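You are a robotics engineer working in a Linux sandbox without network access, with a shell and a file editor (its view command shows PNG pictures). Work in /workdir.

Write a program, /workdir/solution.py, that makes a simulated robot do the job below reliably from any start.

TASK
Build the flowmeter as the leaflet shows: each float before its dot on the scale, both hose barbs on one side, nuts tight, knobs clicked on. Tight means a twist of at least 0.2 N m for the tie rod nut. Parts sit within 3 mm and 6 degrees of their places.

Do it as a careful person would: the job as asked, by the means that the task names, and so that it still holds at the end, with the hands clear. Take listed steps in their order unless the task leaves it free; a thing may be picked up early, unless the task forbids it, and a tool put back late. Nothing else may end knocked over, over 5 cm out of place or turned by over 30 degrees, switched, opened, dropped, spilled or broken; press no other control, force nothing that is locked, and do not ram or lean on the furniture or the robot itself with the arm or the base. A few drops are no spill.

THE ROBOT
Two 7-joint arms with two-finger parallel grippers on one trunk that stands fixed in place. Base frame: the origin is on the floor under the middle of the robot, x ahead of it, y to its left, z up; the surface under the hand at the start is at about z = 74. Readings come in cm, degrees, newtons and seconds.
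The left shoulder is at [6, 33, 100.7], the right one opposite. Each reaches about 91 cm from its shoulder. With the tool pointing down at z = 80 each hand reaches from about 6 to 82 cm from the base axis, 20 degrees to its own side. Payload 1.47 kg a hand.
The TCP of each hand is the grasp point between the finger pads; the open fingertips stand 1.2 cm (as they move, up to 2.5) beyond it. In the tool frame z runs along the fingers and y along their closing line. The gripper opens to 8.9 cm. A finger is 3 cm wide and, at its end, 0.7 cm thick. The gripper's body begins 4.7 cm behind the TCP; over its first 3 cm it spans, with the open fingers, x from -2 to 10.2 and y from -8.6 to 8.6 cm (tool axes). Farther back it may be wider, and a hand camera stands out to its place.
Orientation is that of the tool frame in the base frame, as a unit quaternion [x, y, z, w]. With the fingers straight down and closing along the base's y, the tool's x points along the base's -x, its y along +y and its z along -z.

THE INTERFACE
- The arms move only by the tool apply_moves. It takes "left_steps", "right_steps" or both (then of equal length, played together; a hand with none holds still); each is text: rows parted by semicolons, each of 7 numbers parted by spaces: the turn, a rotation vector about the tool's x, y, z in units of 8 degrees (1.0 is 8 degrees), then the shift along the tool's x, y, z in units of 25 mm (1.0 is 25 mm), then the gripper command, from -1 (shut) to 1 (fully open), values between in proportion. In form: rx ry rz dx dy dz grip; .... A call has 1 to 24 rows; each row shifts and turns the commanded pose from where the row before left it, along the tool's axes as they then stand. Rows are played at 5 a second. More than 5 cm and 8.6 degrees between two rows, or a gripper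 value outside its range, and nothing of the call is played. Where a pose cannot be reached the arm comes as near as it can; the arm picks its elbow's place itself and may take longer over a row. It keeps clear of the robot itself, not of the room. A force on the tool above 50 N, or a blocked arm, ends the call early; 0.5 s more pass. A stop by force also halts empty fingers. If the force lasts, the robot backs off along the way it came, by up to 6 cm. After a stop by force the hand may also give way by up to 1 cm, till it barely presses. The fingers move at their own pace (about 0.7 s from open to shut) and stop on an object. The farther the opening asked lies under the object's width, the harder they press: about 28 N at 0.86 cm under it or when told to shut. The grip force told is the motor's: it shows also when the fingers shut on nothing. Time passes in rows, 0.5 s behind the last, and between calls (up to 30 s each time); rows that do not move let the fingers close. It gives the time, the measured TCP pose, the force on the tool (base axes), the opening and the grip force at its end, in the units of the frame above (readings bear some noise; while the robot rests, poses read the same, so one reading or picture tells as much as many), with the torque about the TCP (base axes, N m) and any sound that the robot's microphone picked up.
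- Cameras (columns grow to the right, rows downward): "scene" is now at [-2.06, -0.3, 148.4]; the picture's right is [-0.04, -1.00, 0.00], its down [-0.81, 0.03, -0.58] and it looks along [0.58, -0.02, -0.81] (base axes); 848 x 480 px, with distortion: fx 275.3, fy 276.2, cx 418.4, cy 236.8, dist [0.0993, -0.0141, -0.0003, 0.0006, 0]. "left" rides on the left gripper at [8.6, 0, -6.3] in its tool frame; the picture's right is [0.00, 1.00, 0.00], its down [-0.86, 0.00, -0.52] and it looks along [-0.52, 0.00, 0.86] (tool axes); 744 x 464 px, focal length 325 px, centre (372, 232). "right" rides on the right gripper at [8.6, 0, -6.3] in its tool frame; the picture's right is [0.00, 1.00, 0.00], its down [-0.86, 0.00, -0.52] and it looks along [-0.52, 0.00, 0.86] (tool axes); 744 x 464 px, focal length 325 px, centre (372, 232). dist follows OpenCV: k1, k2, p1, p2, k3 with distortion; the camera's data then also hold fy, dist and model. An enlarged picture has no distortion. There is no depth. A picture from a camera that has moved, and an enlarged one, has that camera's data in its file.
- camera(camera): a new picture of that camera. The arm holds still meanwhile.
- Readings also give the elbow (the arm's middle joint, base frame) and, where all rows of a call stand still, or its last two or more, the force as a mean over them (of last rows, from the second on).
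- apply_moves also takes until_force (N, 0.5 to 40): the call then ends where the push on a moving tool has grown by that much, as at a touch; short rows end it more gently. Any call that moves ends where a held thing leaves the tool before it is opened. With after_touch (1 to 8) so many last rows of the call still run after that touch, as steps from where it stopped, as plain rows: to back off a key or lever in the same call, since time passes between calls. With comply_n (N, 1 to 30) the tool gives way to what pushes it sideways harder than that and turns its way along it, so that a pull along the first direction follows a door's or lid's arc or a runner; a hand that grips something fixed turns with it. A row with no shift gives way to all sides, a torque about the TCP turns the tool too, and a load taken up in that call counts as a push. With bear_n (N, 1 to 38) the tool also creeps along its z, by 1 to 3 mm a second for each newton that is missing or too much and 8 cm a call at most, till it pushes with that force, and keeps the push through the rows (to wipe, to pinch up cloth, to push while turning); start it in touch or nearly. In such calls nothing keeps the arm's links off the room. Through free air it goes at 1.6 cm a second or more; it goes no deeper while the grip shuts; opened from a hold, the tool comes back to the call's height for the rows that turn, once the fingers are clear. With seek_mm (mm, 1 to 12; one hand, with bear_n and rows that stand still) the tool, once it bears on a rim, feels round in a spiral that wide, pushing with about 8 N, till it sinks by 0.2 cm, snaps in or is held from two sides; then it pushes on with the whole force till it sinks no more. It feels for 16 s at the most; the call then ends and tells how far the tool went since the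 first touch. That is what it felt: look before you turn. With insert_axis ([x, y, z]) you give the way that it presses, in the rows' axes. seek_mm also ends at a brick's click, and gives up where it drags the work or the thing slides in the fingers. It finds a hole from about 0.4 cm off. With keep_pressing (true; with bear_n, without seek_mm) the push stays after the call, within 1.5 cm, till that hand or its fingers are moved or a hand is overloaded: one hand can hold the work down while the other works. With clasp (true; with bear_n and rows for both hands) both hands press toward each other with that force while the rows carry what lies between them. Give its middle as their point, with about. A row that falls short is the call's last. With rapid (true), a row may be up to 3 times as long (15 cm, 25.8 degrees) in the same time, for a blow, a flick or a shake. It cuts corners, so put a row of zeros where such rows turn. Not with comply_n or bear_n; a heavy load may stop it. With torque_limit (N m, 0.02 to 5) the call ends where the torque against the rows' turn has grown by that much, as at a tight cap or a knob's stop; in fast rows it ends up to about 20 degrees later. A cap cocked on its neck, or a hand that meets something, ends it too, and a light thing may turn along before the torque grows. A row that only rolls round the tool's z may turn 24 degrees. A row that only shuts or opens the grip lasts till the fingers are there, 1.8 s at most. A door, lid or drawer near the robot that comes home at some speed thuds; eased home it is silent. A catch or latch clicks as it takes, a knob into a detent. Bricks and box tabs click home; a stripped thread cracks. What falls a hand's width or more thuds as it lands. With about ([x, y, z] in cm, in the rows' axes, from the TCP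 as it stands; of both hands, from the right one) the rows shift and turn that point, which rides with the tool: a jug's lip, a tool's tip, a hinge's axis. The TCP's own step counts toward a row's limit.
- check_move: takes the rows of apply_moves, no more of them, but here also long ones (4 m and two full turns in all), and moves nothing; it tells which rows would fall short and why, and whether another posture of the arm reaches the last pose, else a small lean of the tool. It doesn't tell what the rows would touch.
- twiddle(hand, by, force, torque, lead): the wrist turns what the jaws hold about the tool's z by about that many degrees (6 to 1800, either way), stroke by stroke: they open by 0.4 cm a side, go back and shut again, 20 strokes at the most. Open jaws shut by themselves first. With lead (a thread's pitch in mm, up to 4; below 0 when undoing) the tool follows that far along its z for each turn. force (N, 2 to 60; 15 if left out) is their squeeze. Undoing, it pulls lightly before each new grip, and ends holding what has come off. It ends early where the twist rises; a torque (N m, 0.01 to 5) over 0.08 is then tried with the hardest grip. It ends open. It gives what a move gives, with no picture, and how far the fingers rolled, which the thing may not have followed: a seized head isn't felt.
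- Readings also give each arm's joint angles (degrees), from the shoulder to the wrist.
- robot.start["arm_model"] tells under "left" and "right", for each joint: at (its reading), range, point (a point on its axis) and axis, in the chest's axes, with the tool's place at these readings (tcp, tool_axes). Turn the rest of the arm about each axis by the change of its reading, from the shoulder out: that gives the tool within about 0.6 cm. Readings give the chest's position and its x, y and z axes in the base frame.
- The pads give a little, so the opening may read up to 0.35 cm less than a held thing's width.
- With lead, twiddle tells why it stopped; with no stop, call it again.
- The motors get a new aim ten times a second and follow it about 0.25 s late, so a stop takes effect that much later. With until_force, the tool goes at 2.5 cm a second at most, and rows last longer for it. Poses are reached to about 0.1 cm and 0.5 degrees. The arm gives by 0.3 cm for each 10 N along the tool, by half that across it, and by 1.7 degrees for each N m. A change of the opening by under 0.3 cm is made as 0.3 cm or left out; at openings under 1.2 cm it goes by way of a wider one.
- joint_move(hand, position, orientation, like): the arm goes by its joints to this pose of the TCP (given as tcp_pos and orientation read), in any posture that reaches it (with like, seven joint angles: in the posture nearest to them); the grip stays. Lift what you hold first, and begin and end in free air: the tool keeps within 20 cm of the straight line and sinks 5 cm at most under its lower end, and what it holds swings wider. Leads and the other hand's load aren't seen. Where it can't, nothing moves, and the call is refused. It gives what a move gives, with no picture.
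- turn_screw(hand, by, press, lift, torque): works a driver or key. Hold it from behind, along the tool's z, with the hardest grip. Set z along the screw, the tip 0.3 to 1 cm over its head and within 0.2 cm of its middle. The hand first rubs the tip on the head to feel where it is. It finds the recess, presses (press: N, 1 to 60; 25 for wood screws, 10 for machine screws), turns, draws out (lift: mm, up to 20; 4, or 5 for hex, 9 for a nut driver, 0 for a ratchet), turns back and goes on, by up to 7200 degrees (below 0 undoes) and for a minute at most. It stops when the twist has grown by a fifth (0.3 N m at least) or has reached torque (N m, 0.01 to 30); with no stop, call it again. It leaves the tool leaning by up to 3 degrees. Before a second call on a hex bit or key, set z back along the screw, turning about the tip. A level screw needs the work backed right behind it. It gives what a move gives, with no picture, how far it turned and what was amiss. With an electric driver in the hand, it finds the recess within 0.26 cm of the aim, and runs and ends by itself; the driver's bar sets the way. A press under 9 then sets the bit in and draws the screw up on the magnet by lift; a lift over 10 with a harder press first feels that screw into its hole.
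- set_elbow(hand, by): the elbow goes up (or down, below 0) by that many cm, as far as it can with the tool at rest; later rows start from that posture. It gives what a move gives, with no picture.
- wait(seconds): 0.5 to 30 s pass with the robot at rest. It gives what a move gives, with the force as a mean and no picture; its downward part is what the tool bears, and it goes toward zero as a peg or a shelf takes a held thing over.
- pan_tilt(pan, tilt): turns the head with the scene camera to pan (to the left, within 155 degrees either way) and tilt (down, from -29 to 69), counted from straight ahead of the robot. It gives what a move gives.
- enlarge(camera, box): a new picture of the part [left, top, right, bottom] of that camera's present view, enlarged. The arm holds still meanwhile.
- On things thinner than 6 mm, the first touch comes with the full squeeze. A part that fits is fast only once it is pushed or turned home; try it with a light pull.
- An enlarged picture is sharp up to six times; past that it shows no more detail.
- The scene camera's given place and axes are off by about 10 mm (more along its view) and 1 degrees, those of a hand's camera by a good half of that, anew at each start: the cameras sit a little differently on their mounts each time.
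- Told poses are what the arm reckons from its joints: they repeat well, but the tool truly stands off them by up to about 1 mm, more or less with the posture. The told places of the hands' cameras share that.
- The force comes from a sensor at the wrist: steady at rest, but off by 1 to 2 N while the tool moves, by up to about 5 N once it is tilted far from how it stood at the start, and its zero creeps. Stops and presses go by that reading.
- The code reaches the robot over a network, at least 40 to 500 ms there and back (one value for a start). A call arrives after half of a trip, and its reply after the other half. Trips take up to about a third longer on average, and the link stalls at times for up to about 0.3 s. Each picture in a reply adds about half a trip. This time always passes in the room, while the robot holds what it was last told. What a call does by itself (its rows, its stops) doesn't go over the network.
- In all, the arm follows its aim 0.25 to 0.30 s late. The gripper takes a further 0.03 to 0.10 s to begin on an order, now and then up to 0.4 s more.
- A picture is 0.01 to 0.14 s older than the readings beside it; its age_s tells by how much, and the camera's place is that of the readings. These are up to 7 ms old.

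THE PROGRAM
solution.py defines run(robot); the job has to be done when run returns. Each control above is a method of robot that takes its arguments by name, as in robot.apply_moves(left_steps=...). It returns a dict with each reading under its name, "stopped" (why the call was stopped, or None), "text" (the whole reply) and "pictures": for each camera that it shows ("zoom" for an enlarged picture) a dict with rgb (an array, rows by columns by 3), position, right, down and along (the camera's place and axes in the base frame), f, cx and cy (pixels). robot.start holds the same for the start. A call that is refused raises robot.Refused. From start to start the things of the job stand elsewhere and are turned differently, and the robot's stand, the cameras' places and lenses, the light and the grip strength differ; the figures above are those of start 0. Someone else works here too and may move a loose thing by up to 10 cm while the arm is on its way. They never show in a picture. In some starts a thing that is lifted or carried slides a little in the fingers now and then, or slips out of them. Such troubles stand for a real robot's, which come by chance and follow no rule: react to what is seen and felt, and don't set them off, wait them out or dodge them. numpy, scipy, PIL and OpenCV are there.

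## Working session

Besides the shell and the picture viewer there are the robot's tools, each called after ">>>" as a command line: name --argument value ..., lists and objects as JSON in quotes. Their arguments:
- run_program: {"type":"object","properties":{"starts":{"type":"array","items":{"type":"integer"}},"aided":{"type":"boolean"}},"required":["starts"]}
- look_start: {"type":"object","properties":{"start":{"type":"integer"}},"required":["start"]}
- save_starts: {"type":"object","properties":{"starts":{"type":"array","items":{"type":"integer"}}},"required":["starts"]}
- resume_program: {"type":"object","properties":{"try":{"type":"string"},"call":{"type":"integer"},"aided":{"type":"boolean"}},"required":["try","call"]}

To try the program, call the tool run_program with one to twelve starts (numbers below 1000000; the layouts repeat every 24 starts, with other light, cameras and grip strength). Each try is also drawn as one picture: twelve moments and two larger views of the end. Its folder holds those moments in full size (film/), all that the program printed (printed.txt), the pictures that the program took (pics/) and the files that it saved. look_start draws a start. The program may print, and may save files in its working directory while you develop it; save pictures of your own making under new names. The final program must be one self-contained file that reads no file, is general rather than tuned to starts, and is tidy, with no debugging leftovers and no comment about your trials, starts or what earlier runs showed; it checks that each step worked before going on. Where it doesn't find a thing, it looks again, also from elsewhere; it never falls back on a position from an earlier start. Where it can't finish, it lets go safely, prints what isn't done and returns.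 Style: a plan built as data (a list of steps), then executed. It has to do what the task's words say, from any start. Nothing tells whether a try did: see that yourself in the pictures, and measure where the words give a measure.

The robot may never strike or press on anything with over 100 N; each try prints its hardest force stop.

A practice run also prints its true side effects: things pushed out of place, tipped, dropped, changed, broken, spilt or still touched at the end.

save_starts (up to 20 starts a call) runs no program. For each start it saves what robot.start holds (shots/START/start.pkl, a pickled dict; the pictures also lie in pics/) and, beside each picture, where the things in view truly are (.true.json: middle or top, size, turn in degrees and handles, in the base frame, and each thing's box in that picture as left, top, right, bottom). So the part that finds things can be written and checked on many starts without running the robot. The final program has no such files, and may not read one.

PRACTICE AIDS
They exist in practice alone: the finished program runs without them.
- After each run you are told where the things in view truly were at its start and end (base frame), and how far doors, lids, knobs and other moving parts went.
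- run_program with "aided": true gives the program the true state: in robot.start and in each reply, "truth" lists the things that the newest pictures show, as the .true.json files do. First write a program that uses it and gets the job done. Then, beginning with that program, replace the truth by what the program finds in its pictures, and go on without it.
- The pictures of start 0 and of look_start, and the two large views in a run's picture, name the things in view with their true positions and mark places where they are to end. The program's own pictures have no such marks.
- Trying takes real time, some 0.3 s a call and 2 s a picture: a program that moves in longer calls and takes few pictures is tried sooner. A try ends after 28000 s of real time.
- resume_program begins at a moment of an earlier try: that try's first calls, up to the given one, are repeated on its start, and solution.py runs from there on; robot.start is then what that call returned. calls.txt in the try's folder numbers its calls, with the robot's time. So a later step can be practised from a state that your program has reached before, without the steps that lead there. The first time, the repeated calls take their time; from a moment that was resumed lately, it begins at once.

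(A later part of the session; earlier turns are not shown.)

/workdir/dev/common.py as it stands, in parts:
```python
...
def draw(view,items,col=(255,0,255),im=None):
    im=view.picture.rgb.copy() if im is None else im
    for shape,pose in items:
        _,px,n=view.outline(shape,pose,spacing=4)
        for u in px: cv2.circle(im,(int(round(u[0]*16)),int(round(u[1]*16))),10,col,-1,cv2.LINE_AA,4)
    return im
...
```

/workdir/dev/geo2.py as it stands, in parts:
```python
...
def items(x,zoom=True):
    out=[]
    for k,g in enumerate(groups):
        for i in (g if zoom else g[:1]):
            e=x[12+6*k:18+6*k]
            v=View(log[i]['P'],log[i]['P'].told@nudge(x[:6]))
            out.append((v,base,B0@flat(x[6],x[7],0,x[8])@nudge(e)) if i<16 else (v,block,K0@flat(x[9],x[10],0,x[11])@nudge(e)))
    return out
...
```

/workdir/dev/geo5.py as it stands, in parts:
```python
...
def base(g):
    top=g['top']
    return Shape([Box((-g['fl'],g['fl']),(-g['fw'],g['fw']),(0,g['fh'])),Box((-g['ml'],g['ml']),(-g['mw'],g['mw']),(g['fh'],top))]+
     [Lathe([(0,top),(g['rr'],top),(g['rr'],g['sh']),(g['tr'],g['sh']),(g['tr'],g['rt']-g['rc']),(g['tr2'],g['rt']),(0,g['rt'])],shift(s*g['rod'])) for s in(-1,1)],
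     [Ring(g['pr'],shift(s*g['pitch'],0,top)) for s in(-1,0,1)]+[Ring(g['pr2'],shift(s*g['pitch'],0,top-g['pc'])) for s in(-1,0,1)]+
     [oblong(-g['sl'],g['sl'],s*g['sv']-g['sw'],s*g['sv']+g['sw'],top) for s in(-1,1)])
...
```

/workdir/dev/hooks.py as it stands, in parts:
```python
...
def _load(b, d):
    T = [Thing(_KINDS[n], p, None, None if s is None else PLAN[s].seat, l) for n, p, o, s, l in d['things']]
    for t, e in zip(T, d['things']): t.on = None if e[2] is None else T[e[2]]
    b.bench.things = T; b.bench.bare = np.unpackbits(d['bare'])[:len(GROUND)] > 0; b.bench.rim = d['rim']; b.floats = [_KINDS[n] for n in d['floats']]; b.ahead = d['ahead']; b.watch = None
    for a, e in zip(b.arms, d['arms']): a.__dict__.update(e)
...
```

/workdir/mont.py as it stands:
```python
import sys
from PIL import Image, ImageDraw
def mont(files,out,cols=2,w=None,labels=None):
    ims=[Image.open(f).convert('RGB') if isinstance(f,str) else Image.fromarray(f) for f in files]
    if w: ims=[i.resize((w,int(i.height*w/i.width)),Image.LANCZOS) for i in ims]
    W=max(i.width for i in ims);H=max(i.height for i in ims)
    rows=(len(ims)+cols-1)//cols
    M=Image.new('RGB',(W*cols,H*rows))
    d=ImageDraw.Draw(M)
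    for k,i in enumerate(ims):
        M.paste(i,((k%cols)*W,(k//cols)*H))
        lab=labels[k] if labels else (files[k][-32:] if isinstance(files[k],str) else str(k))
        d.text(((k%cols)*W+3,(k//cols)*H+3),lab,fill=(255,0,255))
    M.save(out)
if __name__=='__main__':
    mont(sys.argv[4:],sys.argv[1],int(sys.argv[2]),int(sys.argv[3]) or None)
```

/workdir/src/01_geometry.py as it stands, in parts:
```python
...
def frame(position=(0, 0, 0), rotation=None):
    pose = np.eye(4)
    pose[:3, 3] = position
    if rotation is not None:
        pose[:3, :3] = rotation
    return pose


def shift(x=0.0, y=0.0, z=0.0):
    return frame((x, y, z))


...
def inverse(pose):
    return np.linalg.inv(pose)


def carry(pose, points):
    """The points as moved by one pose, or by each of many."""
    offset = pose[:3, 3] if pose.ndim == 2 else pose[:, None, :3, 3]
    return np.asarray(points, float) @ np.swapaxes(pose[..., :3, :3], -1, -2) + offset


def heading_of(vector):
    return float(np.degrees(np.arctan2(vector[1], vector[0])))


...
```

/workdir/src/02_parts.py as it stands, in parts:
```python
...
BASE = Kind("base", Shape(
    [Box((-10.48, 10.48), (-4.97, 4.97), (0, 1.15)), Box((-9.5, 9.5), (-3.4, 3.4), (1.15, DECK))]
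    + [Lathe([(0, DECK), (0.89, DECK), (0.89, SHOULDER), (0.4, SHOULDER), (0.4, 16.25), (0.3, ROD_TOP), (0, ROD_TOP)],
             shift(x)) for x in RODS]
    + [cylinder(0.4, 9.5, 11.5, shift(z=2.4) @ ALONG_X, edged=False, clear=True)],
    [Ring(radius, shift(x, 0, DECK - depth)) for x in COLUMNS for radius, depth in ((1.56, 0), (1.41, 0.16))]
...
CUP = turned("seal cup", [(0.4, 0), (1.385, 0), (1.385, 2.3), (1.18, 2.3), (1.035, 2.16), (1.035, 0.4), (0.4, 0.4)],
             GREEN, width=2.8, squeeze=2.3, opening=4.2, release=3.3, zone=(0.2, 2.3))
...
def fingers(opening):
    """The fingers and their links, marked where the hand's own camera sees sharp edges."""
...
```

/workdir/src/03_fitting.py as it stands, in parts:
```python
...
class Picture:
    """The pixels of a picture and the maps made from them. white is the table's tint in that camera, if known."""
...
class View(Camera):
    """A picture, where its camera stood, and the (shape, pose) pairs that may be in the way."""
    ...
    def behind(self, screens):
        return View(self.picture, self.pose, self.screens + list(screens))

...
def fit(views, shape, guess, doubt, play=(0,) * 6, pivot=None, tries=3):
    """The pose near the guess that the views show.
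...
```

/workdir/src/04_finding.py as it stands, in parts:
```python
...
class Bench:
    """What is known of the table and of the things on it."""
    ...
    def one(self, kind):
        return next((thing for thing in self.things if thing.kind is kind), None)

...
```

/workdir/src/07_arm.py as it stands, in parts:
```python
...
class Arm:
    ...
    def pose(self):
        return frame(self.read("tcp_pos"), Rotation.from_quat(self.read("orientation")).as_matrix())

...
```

>>> run_program --starts '[3]'

```text
start 3: the program ran to its end; ended at 140 s after 60 calls; force stops 0; side effects: none; picture: runs/012_start3/film.png
truly, at the start (base frame, cm): flowmeter base middle [53.6, 1.3, 82.2], turned -90.0 degrees; seal cup middle [25.0, 11.7, 75.1], turned -153.0 degrees; flow tube middle [49.9, 38.9, 80.7], turned -81.0 degrees; blue float middle [36.0, 12.1, 75.1], turned 35.0 degrees; float stop middle [40.8, 3.0, 74.9], turned 118.0 degrees; seal cup middle [73.9, -17.9, 75.1], turned -105.0 degrees; flow tube middle [50.9, 32.4, 80.7], turned -81.0 degrees; red float middle [25.3, 17.9, 75.1], turned -150.0 degrees; float stop middle [44.7, 7.6, 74.9], turned -24.0 degrees; seal cup middle [40.4, -36.7, 75.1], turned -82.0 degrees; flow tube middle [51.9, 26.0, 80.7], turned -81.0 degrees; gold float middle [31.0, 10.4, 75.1], turned -89.0 degrees; float stop middle [30.8, 14.5, 74.9], turned -33.0 degrees; scale plate middle [55.8, -21.2, 79.9], turned -84.0 degrees; tube guard middle [50.2, -21.8, 79.9], turned -84.0 degrees; valve block middle [35.3, -5.1, 75.9], turned -178.0 degrees
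truly, at the end (base frame, cm): flowmeter base middle [53.6, 1.3, 82.2], turned -90.0 degrees; seal cup middle [53.6, 5.8, 78.2], turned 29.0 degrees; flow tube middle [49.9, 38.9, 80.7], turned -81.0 degrees; blue float middle [36.0, 12.1, 75.1], turned 35.0 degrees; float stop middle [40.8, 3.0, 74.9], turned 118.0 degrees; seal cup middle [73.9, -17.9, 75.1], turned -105.0 degrees; flow tube middle [50.9, 32.4, 80.7], turned -81.0 degrees; red float middle [25.3, 17.9, 75.1], turned -150.0 degrees; float stop middle [44.7, 7.6, 74.9], turned -24.0 degrees; seal cup middle [53.5, 2.0, 78.2], turned -14.0 degrees; flow tube middle [51.9, 26.0, 80.7], turned -81.0 degrees; gold float middle [31.0, 10.4, 75.1], turned -89.0 degrees; float stop middle [30.8, 14.5, 74.9], turned -33.0 degrees; scale plate middle [55.8, -21.2, 79.9], turned -84.0 degrees; tube guard middle [50.2, -21.8, 79.9], turned -84.0 degrees; valve block middle [35.3, -5.1, 75.9], turned -178.0 degrees
== look round  call 0  t 0
   locate leaflet 0.42/338/0.22 0.56/344/0.54 0.26/329/0.36 1
   locate rack 0.45/561/0.87 0.57/565/0.89 0.88/549/0.89 0.56/551/0.89 1
   locate base 0.68/1127/0.83 0.39/1136/0.27 0.40/1072/0.36 -1.67
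   locate stand 0.69/1110/0.65 0.42/1162/0.35 0.13/300/0.53 1.11
   locate valve block 0.91/233/0.45 0.0
   locate valve block 0.70/542/0.44 0.70/545/0.44 0.5
== seal cup 1  call 14  t 40
   [16 49s] examine seal cup sup 0.97/272 [25.07 11.71 73.99] rot [0. 0. 0.]
   [16 49s] plan right seal cup cost 5.4 lean 23/23 pick [25.16 11.4  78.15] hdg 105/-74 hold [1.89 0.   3.72] to [53.51  5.93 80.71]
   [22 60s] grip seal cup 2.39 3.0 [-0.2 -0.2  0.3]
   [28 74s] hold seal cup sup 0.64/413 [ 0.12  0.02 -0.02] rot [ 0.1  0.8 -0. ]
   [28 74s] refit base sup 0.98/1333 [0.02 0.04 0.03] rot [-0.1 -0.4 -0.3]
   [34 86s] insert from [-0.01 -0.05  1.45] [ 0.12  0.29 -0.77]
   [35 89s]   felt True [-0.1   0.13  0.61] [ 0.48  1.71 -0.03] [ 4. -2.  1.]
   [36 90s]   wrench [-1.15  1.47  0.6 ] [ 5.  8. -2.]
   [38 94s]   felt True [-0.05  0.16  0.14] [-0.12  1.41  1.07] [3. 5. 1.]
   [41 98s] verify seal cup sup 0.41/318 [ 0.01 -0.01  0.69] rot [-0.3  0.1  0. ]
   [41 98s] NOT VERIFIED
== seal cup 2  call 41  t 98
   [43 105s] examine seal cup sup 0.98/303 [ 40.42 -36.74  73.93] rot [0. 0. 0.]
   [43 105s] plan right seal cup cost 2.5 lean 7/8 pick [ 40.38 -36.8   77.86] hdg -120/-60 hold [-0.59  0.    3.88] to [53.72  1.77 80.51]
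   [46 112s] grip seal cup 2.44 3.2 [0.3 0.3 0.1]
   [50 120s] hold seal cup sup 0.65/528 [ 0.12 -0.02 -0.09] rot [ 0.   1.8 -0. ]
   [50 120s] refit base sup 0.97/1739 [-0.04  0.11  0.06] rot [ 0.3 -0.  -0. ]
   [53 127s] insert from [-0.03 -0.    1.46] [ 0.38  0.3  -0.35]
   [54 130s]   felt True [-0.06  0.08  0.67] [-1.98  0.7   0.55] [ 3. -4.  1.]
   [55 132s]   wrench [-1.54  0.44  0.42] [ 2. -4.  0.]
   [57 135s]   felt True [-0.16  0.17  0.22] [-2.18  0.9   0.45] [11.  1.  0.]
   [60 139s] verify seal cup sup 0.40/344 [-0.01  0.01  0.92] rot [-0.2 -0.5  0. ]
   [60 139s] NOT VERIFIED
END t 139 cpu 22 calls 60
```

```bash
cd /workdir; ls runs/012_start3 runs/012_start3/pics; cat runs/012_start3/calls.txt | cut -c1-200 | tail -45; grep -h "seal cup" runs/00[6-9]*/printed.txt | head; cat dev/common.py
```

```text
runs/012_start3:
calls.txt
film
film.png
pics
printed.txt
rec.pkl
solution.py

runs/012_start3/pics:
000_left.json
000_left.png
000_right.json
000_right.png
000_scene.json
000_scene.png
001_left.json
001_left.png
003_zoom.json
003_zoom.png
004_right.json
004_right.png
007_zoom.json
007_zoom.png
015_left.json
015_left.png
019_right.json
019_right.png
022_zoom.json
022_zoom.png
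036_right.json
036_right.png
037_zoom.json
037_zoom.png
054_zoom.json
054_zoom.png
057_zoom.json
057_zoom.png
065_right.json
065_right.png
066_zoom.json
066_zoom.png
078_zoom.json
078_zoom.png
16 49.7 s enlarge
17 52.5 s apply_moves
18 55.4 s apply_moves
19 56.6 s apply_moves
20 57.8 s apply_moves
21 59.0 s apply_moves
22 60.5 s apply_moves
23 62.2 s apply_moves
24 64.0 s set_elbow
25 70.8 s apply_moves
26 74.0 s apply_moves
27 74.5 s camera
28 75.2 s enlarge
29 78.8 s apply_moves
30 80.3 s apply_moves
31 81.4 s apply_moves
32 82.6 s apply_moves
33 83.9 s apply_moves
34 85.5 s wait
35 88.8 s apply_moves
36 90.2 s wait
37 91.5 s apply_moves
38 94.1 s apply_moves
39 95.5 s apply_moves
40 97.7 s apply_moves
41 98.3 s enlarge
42 104.9 s apply_moves
43 105.3 s enlarge
44 107.8 s apply_moves
45 110.6 s apply_moves
46 112.1 s apply_moves
47 113.7 s apply_moves
48 119.5 s apply_moves
49 120.1 s camera
50 120.8 s enlarge
51 124.3 s apply_moves
52 125.8 s apply_moves
53 127.2 s wait
54 130.3 s apply_moves
55 131.8 s wait
56 133.0 s apply_moves
57 135.3 s apply_moves
58 136.7 s apply_moves
59 138.8 s apply_moves
60 139.4 s enlarge
[('seal cup', [53.7, 1.8, 77.3], -153.0, 0), ('seal cup', [73.9, -17.9, 75.1], -105.0, 0), ('seal cup', [40.4, -36.7, 75.1], -82.0, 0)]
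import sys,pickle,glob,json,time,os
sys.path.insert(0,'/workdir')
from mont import mont
for f in sorted(glob.glob('/workdir/src/[0-9]*.py')):
    exec(compile(open(f).read(),f,'exec'))
exec(compile(open('/workdir/dev/hooks.py').read(),'/workdir/dev/hooks.py','exec')); RESUME=FIRST=LAST=None; SKIP=[]
np.set_printoptions(precision=3,suppress=True,linewidth=160)
def draw(view,items,col=(255,0,255),im=None):
    im=view.picture.rgb.copy() if im is None else im
    for shape,pose in items:
        _,px,n=view.outline(shape,pose,spacing=4)
        for u in px: cv2.circle(im,(int(round(u[0]*16)),int(round(u[1]*16))),10,col,-1,cv2.LINE_AA,4)
    return im
PAL=np.zeros((256,3),np.uint8)
for c,v in ((TAN,(190,160,120)),(GREY,(120,120,130)),(DARK,(30,30,30)),(WHITE,(255,255,255)),(GREEN,(0,200,0)),(BLUE,(0,60,255)),(RED,(255,0,0)),(GOLD,(255,220,0))): PAL[c]=v
PAL[0]=(120,0,120)
def toolpose(st,h): return frame(st[h+'_tcp_pos'],Rotation.from_quat(st[h+'_orientation']).as_matrix())
def shot(n): return pickle.load(open(f'/workdir/shots/{n}/start.pkl','rb'))
def truth(n):
    t=json.load(open(f'/workdir/shots/{n}/pics/000_scene.true.json')); return t['things'] if isinstance(t,dict) else t
def geofit(items,G,x,sp,fixed=(),reaches=(8,6,4,3,3,2.5,2,2),gs=.15):
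    """items(x) -> [(view, shapefn, pose)]"""
    keys=[k for k in G if k not in fixed]; nx=len(x); x=np.array(x,float)
    from scipy.spatial import cKDTree
    for reach in reaches:
        M=[]
        for v,sf,p in items(x):
            s=sf(G);eye=carry(inverse(p),v.eye); step=max(5/v.scale(carry(p,s.middle)),s.radius/100)
            pts,px,n=v.outline(s,p); off,cl=v.nearest_edges(px,n,reach)
            idx=cKDTree(s.edges(eye,step)[0]).query(pts)[1]
            M.append((eye,step,idx,n,(px*n).sum(1)+off,cl,pts))
        def res(x,g=None):
            return np.concatenate([(v.project(carry(p,pts if g is None else sf(g).edges(e,st)[0][idx]))*n).sum(1)-fo for (v,sf,p),(e,st,idx,n,fo,cl,pts) in zip(items(x),M)])
        r=res(x); J=np.column_stack([(res(x+1e-4*e)-r)/1e-4 for e in np.eye(nx)]+[(res(x,{**G,k:G[k]+1e-7})-r)/1e-7 for k in keys]); cl=np.concatenate([m[5] for m in M]); d=np.zeros(J.shape[1])
        P=np.r_[np.array(sp,float)**-2,np.ones(len(keys))/gs**2]
        for _ in range(8):
            W=J.T*cl/(1+((r+J@d)/(.3*reach))**2)**2/4; d=-np.linalg.solve(W@J+np.diag(P),W@r+P*np.r_[x,np.zeros(len(keys))])
        x=x+d[:nx]; G={**G,**{k:G[k]+e for k,e in zip(keys,d[nx:])}}
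    print({k:round(float(v),3) for k,v in G.items()},'med',np.median(abs(r)))
    return G,x
```

View /workdir/runs/012_start3/film.png

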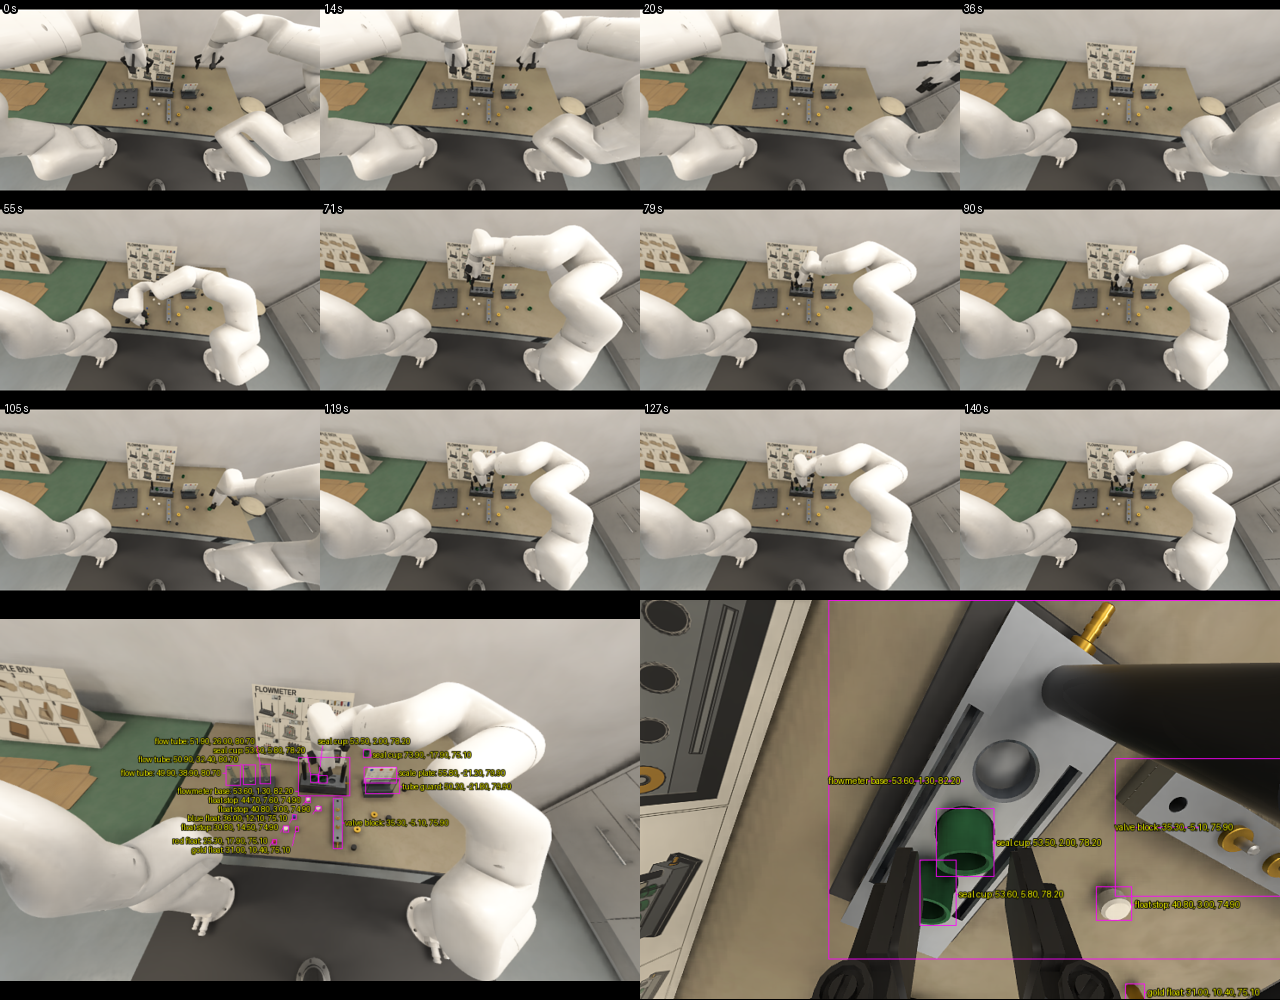

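```bash
cd /workdir; grep -l "seal cup" runs/00[5-9]*/printed.txt; cat runs/007_start3/printed.txt | cut -c1-260 | head -70; python mont.py tmp/m.png 2 744 runs/012_start3/pics/{037,054,066,078}_zoom.png
```

```text
runs/009_start3/printed.txt
base [40.8, 21.0, -9.4, 84.6, 8.8, 83.2, -149.8] [18.21, 23.61, 126.2]
base [49.8, -7.3, -2.0, 132.5, -21.9, 43.4, -117.6] [7.1, 31.99, 130.39]
base [147.6, -71.4, -71.0, 99.7, -68.2, 104.8, -166.9] [31.61, 43.4, 111.68]
short left [ 57.1   7.3 100. ] [ 51.37   7.34 100.02] time_s: 30.7
left_tcp_pos: [51.37, 7.34, 100.02]
left_orientation: [0.577, 0.817, 0.004, 0.002]
left_force: [-0.2, -0.1, 0.4]
left_moment: [0.02, -0.03, 0.0]
left_width: 8.88
left_gripper_force: 0.1
l
short left [57.1  7.3 98.4] [51.32  7.34 99.89] time_s: 31.9
left_tcp_pos: [51.32, 7.34, 99.89]
left_orientation: [0.577, 0.817, 0.0, -0.001]
left_force: [-0.6, -0.1, 0.0]
left_moment: [0.0, -0.1, 0.0]
left_width: 8.88
left_gripper_force: 0.2
left_
base [163.6, -94.0, -48.6, 93.8, -92.0, 131.8, -175.3] [35.39, 37.5, 102.1]
short left [ 60.5   1.3 100. ] [ 51.4    7.42 100.  ] time_s: 37.3
left_tcp_pos: [51.4, 7.42, 100.0]
left_orientation: [0.576, 0.817, 0.002, -0.002]
left_force: [-0.4, 0.7, 0.4]
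left_moment: [-0.11, -0.06, 0.0]
left_width: 8.88
left_gripper_force: 0.0
le
short left [60.5  1.3 98.4] [ 51.4    7.42 100.  ] time_s: 38.4
left_tcp_pos: [51.4, 7.42, 100.0]
left_orientation: [0.576, 0.817, 0.002, -0.002]
left_force: [-0.6, 0.7, 0.3]
left_moment: [-0.1, -0.08, 0.0]
left_width: 8.88
left_gripper_force: 0.0
lef
base [162.8, -93.1, -49.5, 93.8, -90.9, 130.8, -175.3] [35.3, 37.9, 102.51]
short left [ 51.7   1.3 100. ] [ 51.4    7.42 100.  ] time_s: 43.8
left_tcp_pos: [51.4, 7.42, 100.0]
left_orientation: [0.576, 0.817, 0.002, -0.002]
left_force: [-0.4, 0.5, 0.5]
left_moment: [-0.08, -0.06, 0.0]
left_width: 8.88
left_gripper_force: 0.1
le
short left [51.7  1.3 99.5] [ 51.4    7.42 100.  ] time_s: 45.0
left_tcp_pos: [51.4, 7.42, 100.0]
left_orientation: [0.576, 0.817, 0.002, -0.002]
left_force: [-0.5, 0.8, 0.4]
left_moment: [-0.12, -0.07, 0.0]
left_width: 8.88
left_gripper_force: 0.0
le
base [162.8, -93.1, -49.5, 93.8, -90.9, 130.8, -175.3] [35.3, 37.9, 102.51]
short left [ 53.6   1.2 100. ] [ 51.4    7.42 100.  ] time_s: 50.3
left_tcp_pos: [51.4, 7.42, 100.0]
left_orientation: [0.576, 0.817, 0.002, -0.002]
left_force: [-0.4, 0.5, 0.4]
left_moment: [-0.07, -0.06, 0.0]
left_width: 8.88
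left_gripper_force: 0.1
le
short left [53.6  1.2 99.6] [ 51.4    7.42 100.  ] time_s: 51.6
left_tcp_pos: [51.4, 7.42, 100.0]
left_orientation: [0.576, 0.817, 0.002, -0.002]
left_force: [-0.4, 0.7, 0.4]
left_moment: [-0.11, -0.06, 0.0]
left_width: 8.88
left_gripper_force: 0.0
le
```

View /workdir/tmp/m.png

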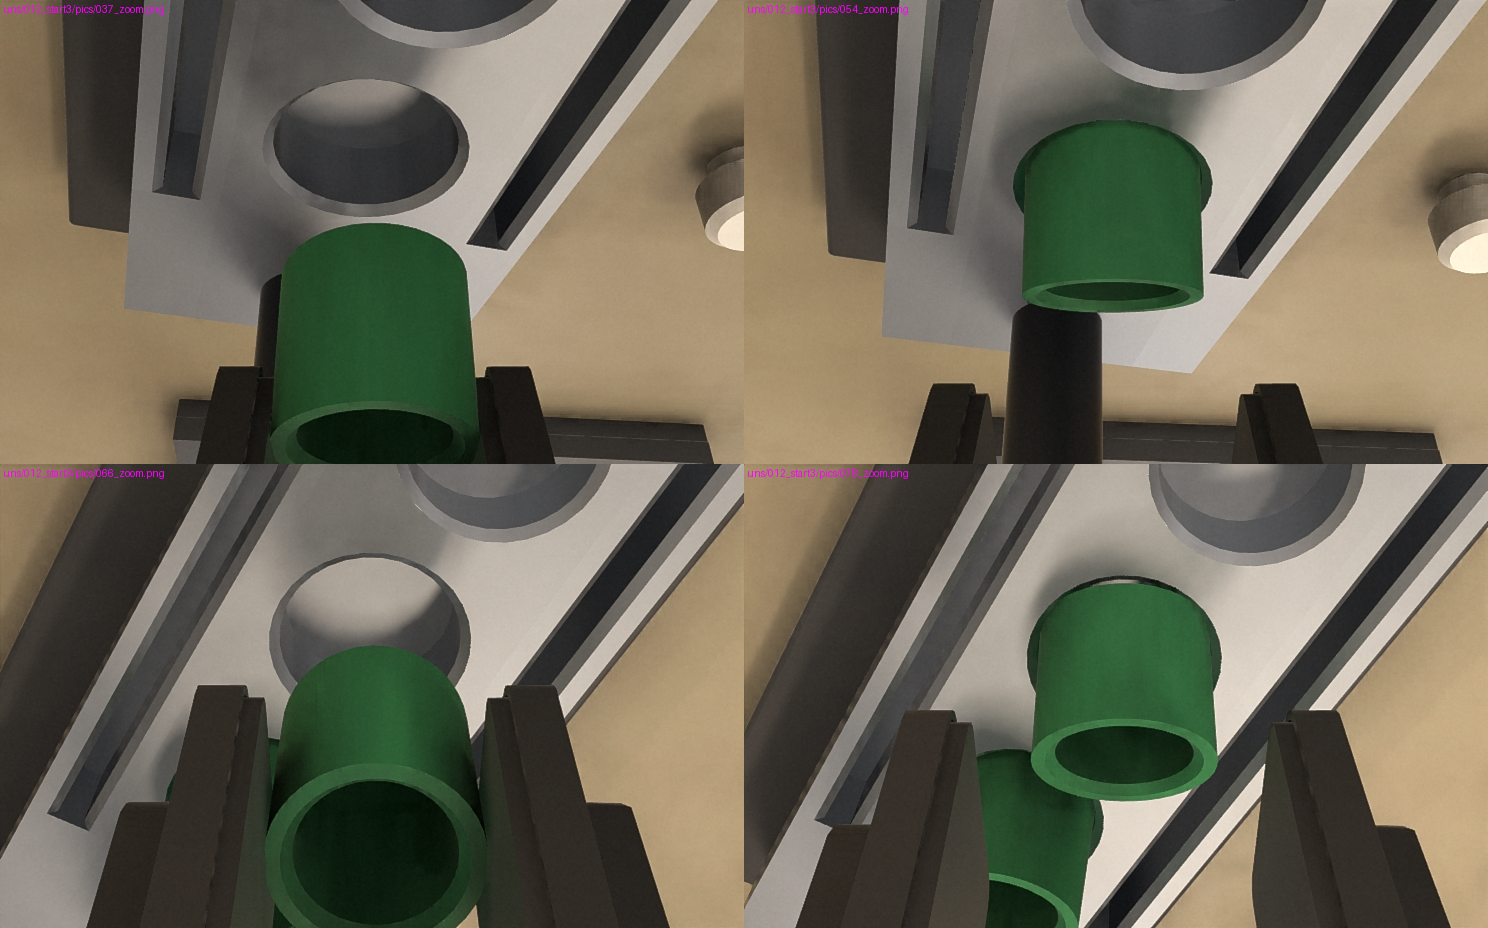

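```bash
cd /workdir; cat runs/009_start3/printed.txt | cut -c1-220 | head -60; cat dev/e5.py 2>/dev/null | head -60; ls -la dev/e*.py
```

```text
jm [ 32. -27.   0. 134.   0.  73.  32.] [ True] [31.6, -26.8, 0.2, 133.7, 0.1, 73.0, 31.8] dt 4.8 [ 0.    0.   -0.01] []
grip t18 [24.92, 11.63, 78.21] F [-0.5, 0.8, 3.7] M [-0.02, 0.05, 0.0] w 1.89 gf 28.3 
up t22 [24.96, 11.67, 81.04] F [0.0, 0.2, 0.3] M [-0.02, -0.01, -0.01] w 1.89 gf 28.0 
  err [0.04 0.04 0.06] 0.16
  err [ 0.04 -0.08 -0.04] 0.16
  err [ 0.03  0.03 -0.04] 0.11
  probe 81.66:0(-0,0) 81.57:0(-0,-0) 81.49:0(0,0) 81.27:0(0,0) 81.18:0(0,0) 80.98:0(0,1) 80.85:0(-0,0) 80.66:0(0,0) 80.54:0(-0,0) 80.47:3(-1,1) 80.47:4(-2,1) 80.47:8(-3,2) 80.46:10(-5,3) 80.46:13(-6,3) 80.46:15(-7,4) 80.
[('seal cup', [53.7, 1.8, 77.3], -153.0, 0), ('seal cup', [73.9, -17.9, 75.1], -105.0, 0), ('seal cup', [40.4, -36.7, 75.1], -82.0, 0)]
grip t78 [50.81, 32.4, 85.98] F [0.0, 0.4, 0.4] M [-0.05, -0.02, 0.01] w 1.96 gf 27.2 
up t82 [50.79, 32.42, 89.0] F [0.2, 0.0, -0.5] M [0.0, 0.04, 0.0] w 1.96 gf 28.0 
  err [-0.05 -0.03  0.04] 0.36
  err [-0.02  0.07 -0.06] 0.36
  err [-0.03 -0.08  0.03] 0.5
  probe 89.21:-0(-0,0) 88.99:-0(0,0) 88.91:-0(0,0) 88.79:0(0,0) 88.55:0(0,0) 88.43:0(0,0) 88.32:0(-0,-0) 88.17:0(0,0) 88.03:-0(-0,0) 87.87:0(0,-0) 87.64:0(-0,-0) 87.53:-0(-0,0) 87.43:-0(0,0) 87.20:0(0,0) 87.10:0(-0,0) 87
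[('flow tube', [49.9, 38.9, 80.7], -81.0, 0), ('flow tube', [53.7, 1.8, 81.8], -169.0, 0), ('flow tube', [51.9, 26.0, 80.7], -81.0, 0), ('tube guard', [50.2, -21.8, 79.9], -84.0, 0)]
grip t143 [35.95, 12.18, 77.89] F [-0.1, -0.1, 0.9] M [0.0, -0.01, 0.01] w 1.2 gf 27.6 
up t146 [36.01, 12.13, 80.87] F [-0.1, -0.2, 0.4] M [0.04, -0.01, 0.01] w 1.2 gf 27.6 
  err [ 0.03 -0.07  0.06] 0.43
  err [-0.05  0.    0.  ] 0.43
  err [0.1  0.01 0.01] 0.43
  probe 91.02:0(-0,-1) 90.88:0(-0,-0) 90.70:0(-1,-0) 90.58:0(-0,-0) 90.42:0(-0,-1) 90.29:0(-0,-0) 90.14:0(-0,-0) 89.99:0(-0,-0) 89.78:0(-0,-0) 89.70:0(-0,-0)
 t172 [53.56, 1.86, 89.71] F [-0.3, -0.4, 0.2] M [0.07, -0.03, 0.01] w 2.16 gf 0.1 
[('blue float', [53.7, 1.7, 80.3], 45.0, 0)]
grip t189 [40.72, 3.06, 77.42] F [-0.3, -0.3, 0.2] M [0.06, -0.04, 0.01] w 2.0 gf 27.8 
up t192 [40.77, 3.02, 80.41] F [-0.3, -0.3, 0.0] M [0.05, -0.03, 0.01] w 2.0 gf 28.0 
  err [0.05 0.07 0.11] 0.2
  err [-0.04  0.03 -0.12] 0.16
  err [-0.04 -0.09  0.03] 0.65
  probe 90.55:0(-0,-0) 90.34:0(-0,-0) 90.23:0(-0,-0) 90.04:0(-1,-0) 89.93:0(-1,-0) 89.83:2(-0,-0) 89.83:4(-1,-0) 89.78:5(-1,-0) 89.77:6(-2,-0) 89.75:9(-2,1) 89.75:10(-2,1) 89.74:12(-2,1) 89.73:14(-2,1) 89.74:16(-2,2) 89.
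 t226 [53.99, 1.7, 89.74] F [-0.1, -0.2, 0.1] M [0.04, -0.01, 0.01] w 2.97 gf 0.1 
[('float stop', [53.7, 1.8, 87.3], 119.0, 0), ('float stop', [44.7, 7.6, 74.9], -24.0, 0), ('float stop', [30.8, 14.5, 74.9], -33.0, 0)]
def run(robot):
    d=Dev(robot); L='left'
    d.go('right',[40,-45,105],down())
    d.jm(L,[35,15,102],down(180)); R=down(180); B=np.array([53.62,1.85,74])
    d.fetch(L,[25.02,11.67,74+1.5+2.49],R,4.5)
    d.go(L,B+[0,0,28],R); d.fine(L,B+[0,0,3.35+.5+4],R,True); d.near(L,'cup',7)
    d.probe(L,22); d.grip(L,3.5); d.push(L,2); d.near(L,'cupin',7); d.tr('cup')
    d.go(L,B+[0,0,28],R)
    d.fetch(L,[50.85,32.42,86],down(270),4,106)
    d.near(L,'tube',10)
    d.go(L,B+[0,0,32],R); d.fine(L,B+[0,0,4.2+.6+10.5],R,True); d.near(L,'tube',12)
    d.probe(L,24); d.grip(L,3.5); d.push(L,4); d.near(L,'tubein',7); d.tr('tube')
    d.fetch(L,[36.0,12.14,74+1.4+2.5],R,3)
    d.go(L,B+[0,0,28],R); d.fine(L,B+[0,0,12.8+.5+3.9],R,True); d.near(L,'float',5)
    d.probe(L,10,lim=6); d.grip(L,2.2); d.b(L); d.push(L,2); d.near(L,'floatin',7); d.tr('blue')
    d.fetch(L,[40.75,3.03,74+.85+2.5],R,3.5)
    d.go(L,B+[0,0,28],R); d.fine(L,B+[0,0,12.8+.5+3.35],R,True); d.near(L,'stop',5)
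    d.probe(L,18); d.grip(L,3); d.b(L); d.push(L,2); d.near(L,'stopin',7); d.tr('stop')
    d.go(L,B+[0,0,28],R)
    d.save()
-rw-r--r-- 1 agent agent 1011 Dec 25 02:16 dev/e1.py
-rw-r--r-- 1 agent agent 1229 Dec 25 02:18 dev/e2.py
-rw-r--r-- 1 agent agent 1007 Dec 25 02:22 dev/e3.py
-rw-r--r-- 1 agent agent 1025 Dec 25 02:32 dev/e4.py
-rw-r--r-- 1 agent agent 1106 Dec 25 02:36 dev/e5.py
-rw-r--r-- 1 agent agent 2037 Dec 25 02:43 dev/e6.py
-rw-r--r-- 1 agent agent 2474 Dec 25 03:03 dev/e7.py
```

```bash
cd /workdir; cat > dev/show.py <<'EOF'
import sys,pickle,glob,numpy as np
np.set_printoptions(precision=2,suppress=True,linewidth=200)
from scipy.spatial.transform import Rotation
r=pickle.load(open(glob.glob('/workdir/runs/'+sys.argv[1]+'*/rec.pkl')[0],'rb')); side=sys.argv[2]; a,b=int(sys.argv[3]),int(sys.argv[4])
for i in range(a,b+1):
    c=r['calls'][i-1]; p=c['reply']; kw={k:(v if 'steps' not in k else '%d rows'%(v.count(';')+1)) for k,v in c['kw'].items()}
    aim=c['aims'][side=='right']
    if side+'_tcp_pos' not in p: print(i,c['control']); continue
    R=Rotation.from_quat(p[side+'_orientation']).as_matrix()
    print(i,'%.1f'%p['time_s'],c['control'],kw,'pos',np.array(p[side+'_tcp_pos']),'err',np.array(p[side+'_tcp_pos'])-aim[:3,3],Rotation.from_matrix(R@aim[:3,:3].T).as_rotvec(degrees=True),'F',p[side+'_force'],p.get(side+'_mean force',''),'M',p[side+'_moment'],'w',p[side+'_width'],p[side+'_gripper_force'],p['stopped'] or '',[l for l in p['text'].split('\n') if l and not l.startswith(('left','right','time_s','chest','head pan'))] if len(sys.argv)>5 else '')
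EOF
python dev/show.py 012 right 17 60 x | cut -c1-330
```

```text
17 52.5 apply_moves {'right_steps': '1 rows'} pos [25.15 11.29 81.55] err [-0.01 -0.11 -0.1 ] [-0.11 -0.09  0.01] F [0.0, 0.2, 0.0]  M [-0.01, -0.01, 0.0] w 4.21 0.1  []
18 55.4 apply_moves {'right_steps': '9 rows', 'until_force': 6} pos [25.12 11.27 78.03] err [-0.04 -0.13 -0.12] [-0.11 -0.09  0.01] F [0.0, -0.2, 0.1]  M [0.05, 0.01, 0.0] w 4.21 0.1  []
19 56.6 apply_moves {'right_steps': '1 rows'} pos [25.2  11.44 78.06] err [ 0.01 -0.09 -0.09] [-0.11 -0.09  0.01] F [-0.1, 0.0, -0.4]  M [-0.02, -0.01, 0.0] w 4.21 0.1  []
20 57.8 apply_moves {'right_steps': '1 rows'} pos [25.1  11.42 78.09] err [-0.05 -0.07 -0.06] [-0.11 -0.09  0.01] F [0.2, 0.1, -0.2]  M [-0.03, 0.03, -0.02] w 4.21 0.1  []
21 59.0 apply_moves {'right_steps': '1 rows'} pos [25.23 11.43 78.07] err [ 0.03 -0.04 -0.08] [-0.11 -0.09  0.01] F [0.0, -0.1, 0.0]  M [0.02, 0.0, -0.01] w 4.21 0.0  []
22 60.5 apply_moves {'right_steps': '1 rows'} pos [25.21 11.43 78.07] err [ 0.01 -0.04 -0.08] [-0.11 -0.09  0.01] F [-0.2, -0.2, 0.3] [-0.16, -0.09, 0.14] M [0.03, 0.01, 0.0] w 2.39 3.0  []
23 62.2 apply_moves {'right_steps': '3 rows'} pos [25.21 11.4  79.58] err [ 0.01 -0.07 -0.07] [-0.11 -0.09  0.01] F [0.1, 0.0, 0.0]  M [0.01, 0.01, -0.01] w 2.39 3.1  []
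24 64.0 set_elbow {'hand': 'right', 'by': 25} pos [25.16 11.42 79.53] err [-0.04 -0.05 -0.12] [-0.13  0.06 -0.02] F [0.0, 0.1, 0.0]  M [0.0, 0.02, -0.01] w 2.39 2.5  []
25 70.8 apply_moves {'right_steps': '24 rows'} pos [46.09  9.23 97.05] err [ 0.02 -0.09  0.02] [ 0.37 -0.31  0.03] F [0.2, 0.2, -0.7]  M [-0.01, 0.05, 0.01] w 2.39 2.4  []
26 74.0 apply_moves {'right_steps': '10 rows'} pos [53.48  5.82 83.99] err [-0.03 -0.11  0.03] [-0.02 -0.07  0.19] F [0.0, 0.6, -0.9]  M [-0.04, 0.01, 0.01] w 2.39 2.3  []
27 camera
28 enlarge
29 78.8 apply_moves {'right_steps': '1 rows'} pos [53.63  5.76 83.91] err [-0.01 -0.01  0.01] [-0.03  0.22 -0.11] F [0.1, 0.0, -1.1]  M [0.06, 0.04, -0.01] w 2.39 2.4  []
30 80.3 apply_moves {'right_steps': '2 rows'} pos [53.64  5.74 82.08] err [-0.   -0.03 -0.02] [-0.03  0.22 -0.11] F [0.1, 0.2, -0.8]  M [0.02, 0.01, 0.0] w 2.39 2.8  []
31 81.4 apply_moves {'right_steps': '1 rows'} pos [53.64  5.74 82.12] err [-0.02 -0.07  0.02] [-0.03  0.22 -0.11] F [0.1, 0.3, -0.9]  M [0.01, 0.02, 0.0] w 2.39 2.3  []
32 82.6 apply_moves {'right_steps': '1 rows'} pos [53.72  5.85 82.11] err [0.05 0.   0.01] [-0.01  0.21 -0.02] F [0.3, 0.1, -0.7]  M [0.02, 0.04, 0.01] w 2.39 3.1  []
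33 83.9 apply_moves {'right_steps': '1 rows'} pos [53.64  5.72 82.11] err [ 0.03 -0.05  0.01] [-0.03  0.22 -0.11] F [0.0, 0.3, -0.7]  M [0.0, 0.01, 0.0] w 2.39 3.1  []
34 85.5 wait {'seconds': 0.5} pos [53.65  5.73 82.1 ] err [ 0.04 -0.04 -0.  ] [-0.03  0.22 -0.11] F [0.2, 0.2, -0.8] [0.12, 0.29, -0.77] M [0.01, 0.04, 0.01] w 2.39 3.1  []
35 88.8 apply_moves {'right_steps': '13 rows', 'until_force': 4} pos [53.55  5.89 81.26] err [-0.06  0.12  0.61] [ 0.17  0.1  -0.21] F [0.6, 2.0, -0.8]  M [0.05, 0.02, 0.02] w 2.39 2.1 stopped in row 12 (right hand): the force on the tool changed by as much as was asked; the commanded pose now lies on the row's line, as far alon
36 90.2 wait {'seconds': 0.5} pos [53.58  5.87 81.28] err [ 0.03 -0.02  0.02] [-0.12  0.21  0.12] F [-1.6, 1.9, 0.2] [-1.03, 1.76, -0.17] M [0.06, 0.12, -0.01] w 2.39 3.1  []
37 91.5 apply_moves {'right_steps': '1 rows'} pos [53.59  5.84 81.31] err [ 0.08 -0.11  0.05] [0.07 0.06 0.17] F [-0.5, 2.7, 0.1]  M [0.07, 0.04, 0.01] w 2.39 2.7  []
38 94.1 apply_moves {'right_steps': '6 rows', 'until_force': 4} pos [53.61  5.93 80.79] err [ 0.1  -0.02  0.19] [-0.03  0.14  0.1 ] F [0.0, 1.7, 0.3]  M [0.04, 0.09, 0.02] w 2.39 2.5 stopped in row 6 (right hand): the held thing left the tool; the commanded pose is now the measured one ['stopped in row 6 (right hand): the held t
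39 95.5 apply_moves {'right_steps': '1 rows'} pos [53.6   5.92 80.78] err [-0.01 -0.01 -0.01] [0. 0. 0.] F [0.2, 0.2, -0.8] [0.12, 0.52, -0.54] M [0.02, 0.05, 0.02] w 3.29 0.2  []
40 97.7 apply_moves {'right_steps': '6 rows'} pos [53.65  5.9  83.79] err [ 0.04 -0.03  0.  ] [ 0.02 -0.16 -0.03] F [0.4, 0.0, -0.8]  M [0.06, 0.07, 0.01] w 3.29 0.1  []
41 enlarge
42 104.9 apply_moves {'right_steps': '19 rows'} pos [ 40.5  -37.01  82.33] err [-0.07 -0.05 -0.1 ] [ 0.17 -0.12  0.12] F [-0.2, 0.1, -0.4]  M [-0.02, -0.02, 0.01] w 4.21 0.0  []
43 enlarge
44 107.8 apply_moves {'right_steps': '1 rows'} pos [ 40.38 -36.86  81.28] err [-0.   -0.06 -0.08] [ 0.33 -0.16  0.11] F [0.0, 0.3, -0.4]  M [-0.04, 0.01, 0.01] w 4.21 0.1  []
45 110.6 apply_moves {'right_steps': '9 rows', 'until_force': 6} pos [ 40.4  -36.84  77.77] err [ 0.02 -0.04 -0.09] [ 0.33 -0.15  0.27] F [0.3, 0.4, -0.1]  M [-0.06, 0.05, 0.0] w 4.21 0.1  []
46 112.1 apply_moves {'right_steps': '1 rows'} pos [ 40.39 -36.84  77.8 ] err [ 0.01 -0.04 -0.06] [ 0.23 -0.22  0.12] F [0.3, 0.3, 0.1] [0.2, 0.27, -0.03] M [-0.04, 0.06, 0.0] w 2.44 3.2  []
47 113.7 apply_moves {'right_steps': '3 rows'} pos [ 40.43 -36.82  79.29] err [ 0.05 -0.02 -0.07] [ 0.23 -0.21  0.28] F [0.2, 0.3, -0.6]  M [-0.06, 0.04, -0.01] w 2.44 3.5  []
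48 119.5 apply_moves {'right_steps': '21 rows'} pos [53.79  1.78 83.82] err [0.07 0.01 0.06] [ 0.01  0.05 -0.05] F [0.1, 0.4, 0.2]  M [-0.05, 0.02, -0.01] w 2.44 3.8  []
49 camera
50 enlarge
51 124.3 apply_moves {'right_steps': '1 rows'} pos [53.91  1.64 83.87] err [0.   0.05 0.03] [ 0.3   0.13 -0.05] F [0.2, 0.6, -0.1]  M [-0.08, 0.05, 0.0] w 2.44 2.5  []
52 125.8 apply_moves {'right_steps': '2 rows'} pos [53.88  1.57 82.01] err [-0.03 -0.02 -0.03] [ 0.14  0.08 -0.05] F [0.4, 0.6, -0.3]  M [-0.09, 0.08, 0.0] w 2.44 3.1  []
53 127.2 wait {'seconds': 0.5} pos [53.88  1.58 82.05] err [-0.03 -0.01  0.01] [ 0.14  0.08 -0.05] F [0.4, 0.3, -0.3] [0.38, 0.3, -0.35] M [-0.05, 0.08, -0.01] w 2.44 3.3  []
54 130.3 apply_moves {'right_steps': '13 rows', 'until_force': 4} pos [53.86  1.66 81.26] err [-0.05  0.07  0.68] [ 0.2   0.18 -0.05] F [-1.6, 1.0, 0.2]  M [-0.02, 0.04, 0.0] w 2.44 3.4 stopped in row 10 (right hand): the force on the tool changed by as much as was asked; the commanded pose now lies on the row's line, as far alo
55 131.8 wait {'seconds': 0.5} pos [53.9   1.65 81.29] err [ 0.04 -0.01  0.03] [ 0.1  -0.06  0.01] F [-0.9, 0.8, 0.1] [-1.16, 0.74, 0.07] M [-0.03, 0.04, -0.01] w 2.44 3.6  []
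56 133.0 apply_moves {'right_steps': '1 rows'} pos [53.91  1.65 81.29] err [ 0.12 -0.03  0.03] [ 0.1  -0.06  0.01] F [-0.5, 0.7, 0.3]  M [-0.02, 0.04, 0.0] w 2.44 2.8  []
57 135.3 apply_moves {'right_steps': '6 rows', 'until_force': 4} pos [53.76  1.75 80.81] err [-0.03  0.07  0.25] [0. 0. 0.] F [-1.8, 1.2, 0.1]  M [0.06, 0.09, -0.01] w 2.39 3.3 stopped in row 6 (right hand): the force on the tool changed by as much as was asked; the commanded pose now lies on the row's line, as far along as the 
58 136.7 apply_moves {'right_steps': '1 rows'} pos [53.85  1.58 80.91] err [ 0.09 -0.17  0.1 ] [ 0.13 -0.48 -0.13] F [0.3, 0.3, -0.3] [-0.3, 0.36, -0.15] M [-0.04, 0.06, 0.0] w 3.29 0.1  []
59 138.8 apply_moves {'right_steps': '6 rows'} pos [53.82  1.6  83.91] err [ 0.06 -0.15  0.1 ] [ 0.13 -0.48 -0.13] F [-0.3, 0.0, -0.5]  M [-0.01, -0.05, 0.0] w 3.29 0.1  []
60 enlarge
```

```bash
cd /workdir; cat >> dev/common.py <<'EOF'
class Run:
    def __init__(s,pre):
        s.dir=sorted(glob.glob('/workdir/runs/'+pre+'*/rec.pkl'))[0][:-8]; s.r=pickle.load(open(s.dir+'/rec.pkl','rb')); s.calls=s.r['calls']; s.states=s.r['states']
        files=[f for f in sorted(glob.glob(s.dir+'/pics/*.png')) if not os.path.basename(f).startswith('000_')]
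        s.files={}; k=0
        for i,c in enumerate(s.calls,1):
            if c['control'] in('camera','enlarge'): s.files[i]=files[k] if k<len(files) else None; k+=1
    def last(s,i,key):
        for c in s.calls[:i][::-1]:
            if key in c['reply']: return c['reply'][key]
        return s.r['start'][key]
    def data(s,i):
        c=s.calls[i-1]; p=dict(list(c['reply']['pictures'].values())[0]); p['rgb']=cv2.imread(s.files[i])[...,::-1]
        if int(p['rgb'].astype(np.int64).sum())!=p['sum']: print('picture differs',i,s.files[i])
        return p
    def tool(s,i,side): return frame(s.last(i,side+'_tcp_pos'),Rotation.from_quat(s.last(i,side+'_orientation')).as_matrix())
    def view(s,i):
        side=s.calls[i-1]['kw']['camera']; a=s.states['end']['arms'][side=='right']; tool=s.tool(i,side)
        v=View(Picture(s.data(i),a['table']),tool@a['mount'],[(fingers(round(s.last(i,side+'_width'),2)),tool)]); v.tool=tool; return v
    def bench(s,name='end'):
        class B: pass
        b=B(); b.bench=Bench(); b.arms=[]; _load(b,s.states[name]); return b.bench
def save(name,ims,cols=2,w=744):
    fs=[]
    for k,im in enumerate(ims):
        fs.append(f'/workdir/tmp/_{k}.png'); cv2.imwrite(fs[-1],im[...,::-1])
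    mont(f'/workdir/tmp/{name}.png',cols,w,fs)
EOF
cat mont.py; cat > dev/a1.py <<'EOF'
from common import *
r=Run('012'); b=r.bench(); base=b.one(BASE); print(base.pose[:3,3],heading_of(base.pose[:3,0]))
ims=[]
for i,x in((41,-3.8),(60,0)):
    v=r.view(i); fb=fit([v.behind([(CUP.shape,base.pose@shift(xx,0,3)) for xx in(-3.8,0)])],BASE.shape,base.pose,(.3,.3,0,0,0,0)); print('base',fb.support,(inverse(base.pose)@fb.pose)[:3,3])
    g=fb.pose@shift(x,0,3.05); f=fit([v.behind([(BASE.shape,fb.pose)])],CUP.shape,g,(.3,.3,0,0,0,0),(0,0,.02,6,6,0),pivot=g)
    print(f.support,f.pose[:3,3]-g[:3,3],f.pose[:3,2],carry(f.pose,1.15*Z)); ims.append(draw(v,[(CUP.shape,f.pose)],im=draw(v,[(BASE.shape,fb.pose)],(255,255,0))))
save('m',ims)
EOF
cd dev; python a1.py; grep -h probe ../runs/009_start3/printed.txt | head -1
```

```text
import sys
from PIL import Image, ImageDraw
def mont(files,out,cols=2,w=None,labels=None):
    ims=[Image.open(f).convert('RGB') if isinstance(f,str) else Image.fromarray(f) for f in files]
    if w: ims=[i.resize((w,int(i.height*w/i.width)),Image.LANCZOS) for i in ims]
    W=max(i.width for i in ims);H=max(i.height for i in ims)
    rows=(len(ims)+cols-1)//cols
    M=Image.new('RGB',(W*cols,H*rows))
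    d=ImageDraw.Draw(M)
    for k,i in enumerate(ims):
        M.paste(i,((k%cols)*W,(k//cols)*H))
        lab=labels[k] if labels else (files[k][-32:] if isinstance(files[k],str) else str(k))
        d.text(((k%cols)*W+3,(k//cols)*H+3),lab,fill=(255,0,255))
    M.save(out)
if __name__=='__main__':
    mont(sys.argv[4:],sys.argv[1],int(sys.argv[2]),int(sys.argv[3]) or None)
[53.779  1.839 74.084] -89.75446483822668
base 0.9894970040840124 [-0.002 -0.038  0.   ]
0.4490171371351557 [ 0.068 -0.322 -0.002] [-0.044  0.014  0.999] [53.732  5.354 78.256]
base 0.9583292174951401 [ 0.071 -0.094  0.   ]
0.43378535837123844 [-0.141  0.226 -0.001] [-0.015  0.025  1.   ] [53.517  2.043 78.283]
  probe 81.66:0(-0,0) 81.57:0(-0,-0) 81.49:0(0,0) 81.27:0(0,0) 81.18:0(0,0) 80.98:0(0,1) 80.85:0(-0,0) 80.66:0(0,0) 80.54:0(-0,0) 80.47:3(-1,1) 80.47:4(-2,1) 80.47:8(-3,2) 80.46:10(-5,3) 80.46:13(-6,3) 80.46:15(-7,4) 80.45:16(-8,4) 80.40:20(-9,5) 80.40:22(-10,6) 80.40:26(-12,7)Traceback (most recent call last):
  File "/workdir/dev/a1.py", line 8, in <module>
    save('m',ims)
    ~~~~^^^^^^^^^
  File "/workdir/dev/common.py", line 67, in save
    mont(f'/workdir/tmp/{name}.png',cols,w,fs)
    ~~~~^^^^^^^^^^^^^^^^^^^^^^^^^^^^^^^^^^^^^^
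  File "/workdir/mont.py", line 4, in mont
    ims=[Image.open(f).convert('RGB') if isinstance(f,str) else Image.fromarray(f) for f in files]
         ~~~~~~~~~~^^^
    fp = builtins.open(filename, "rb")
IsADirectoryError: [Errno 21] Is a directory: '/'
```

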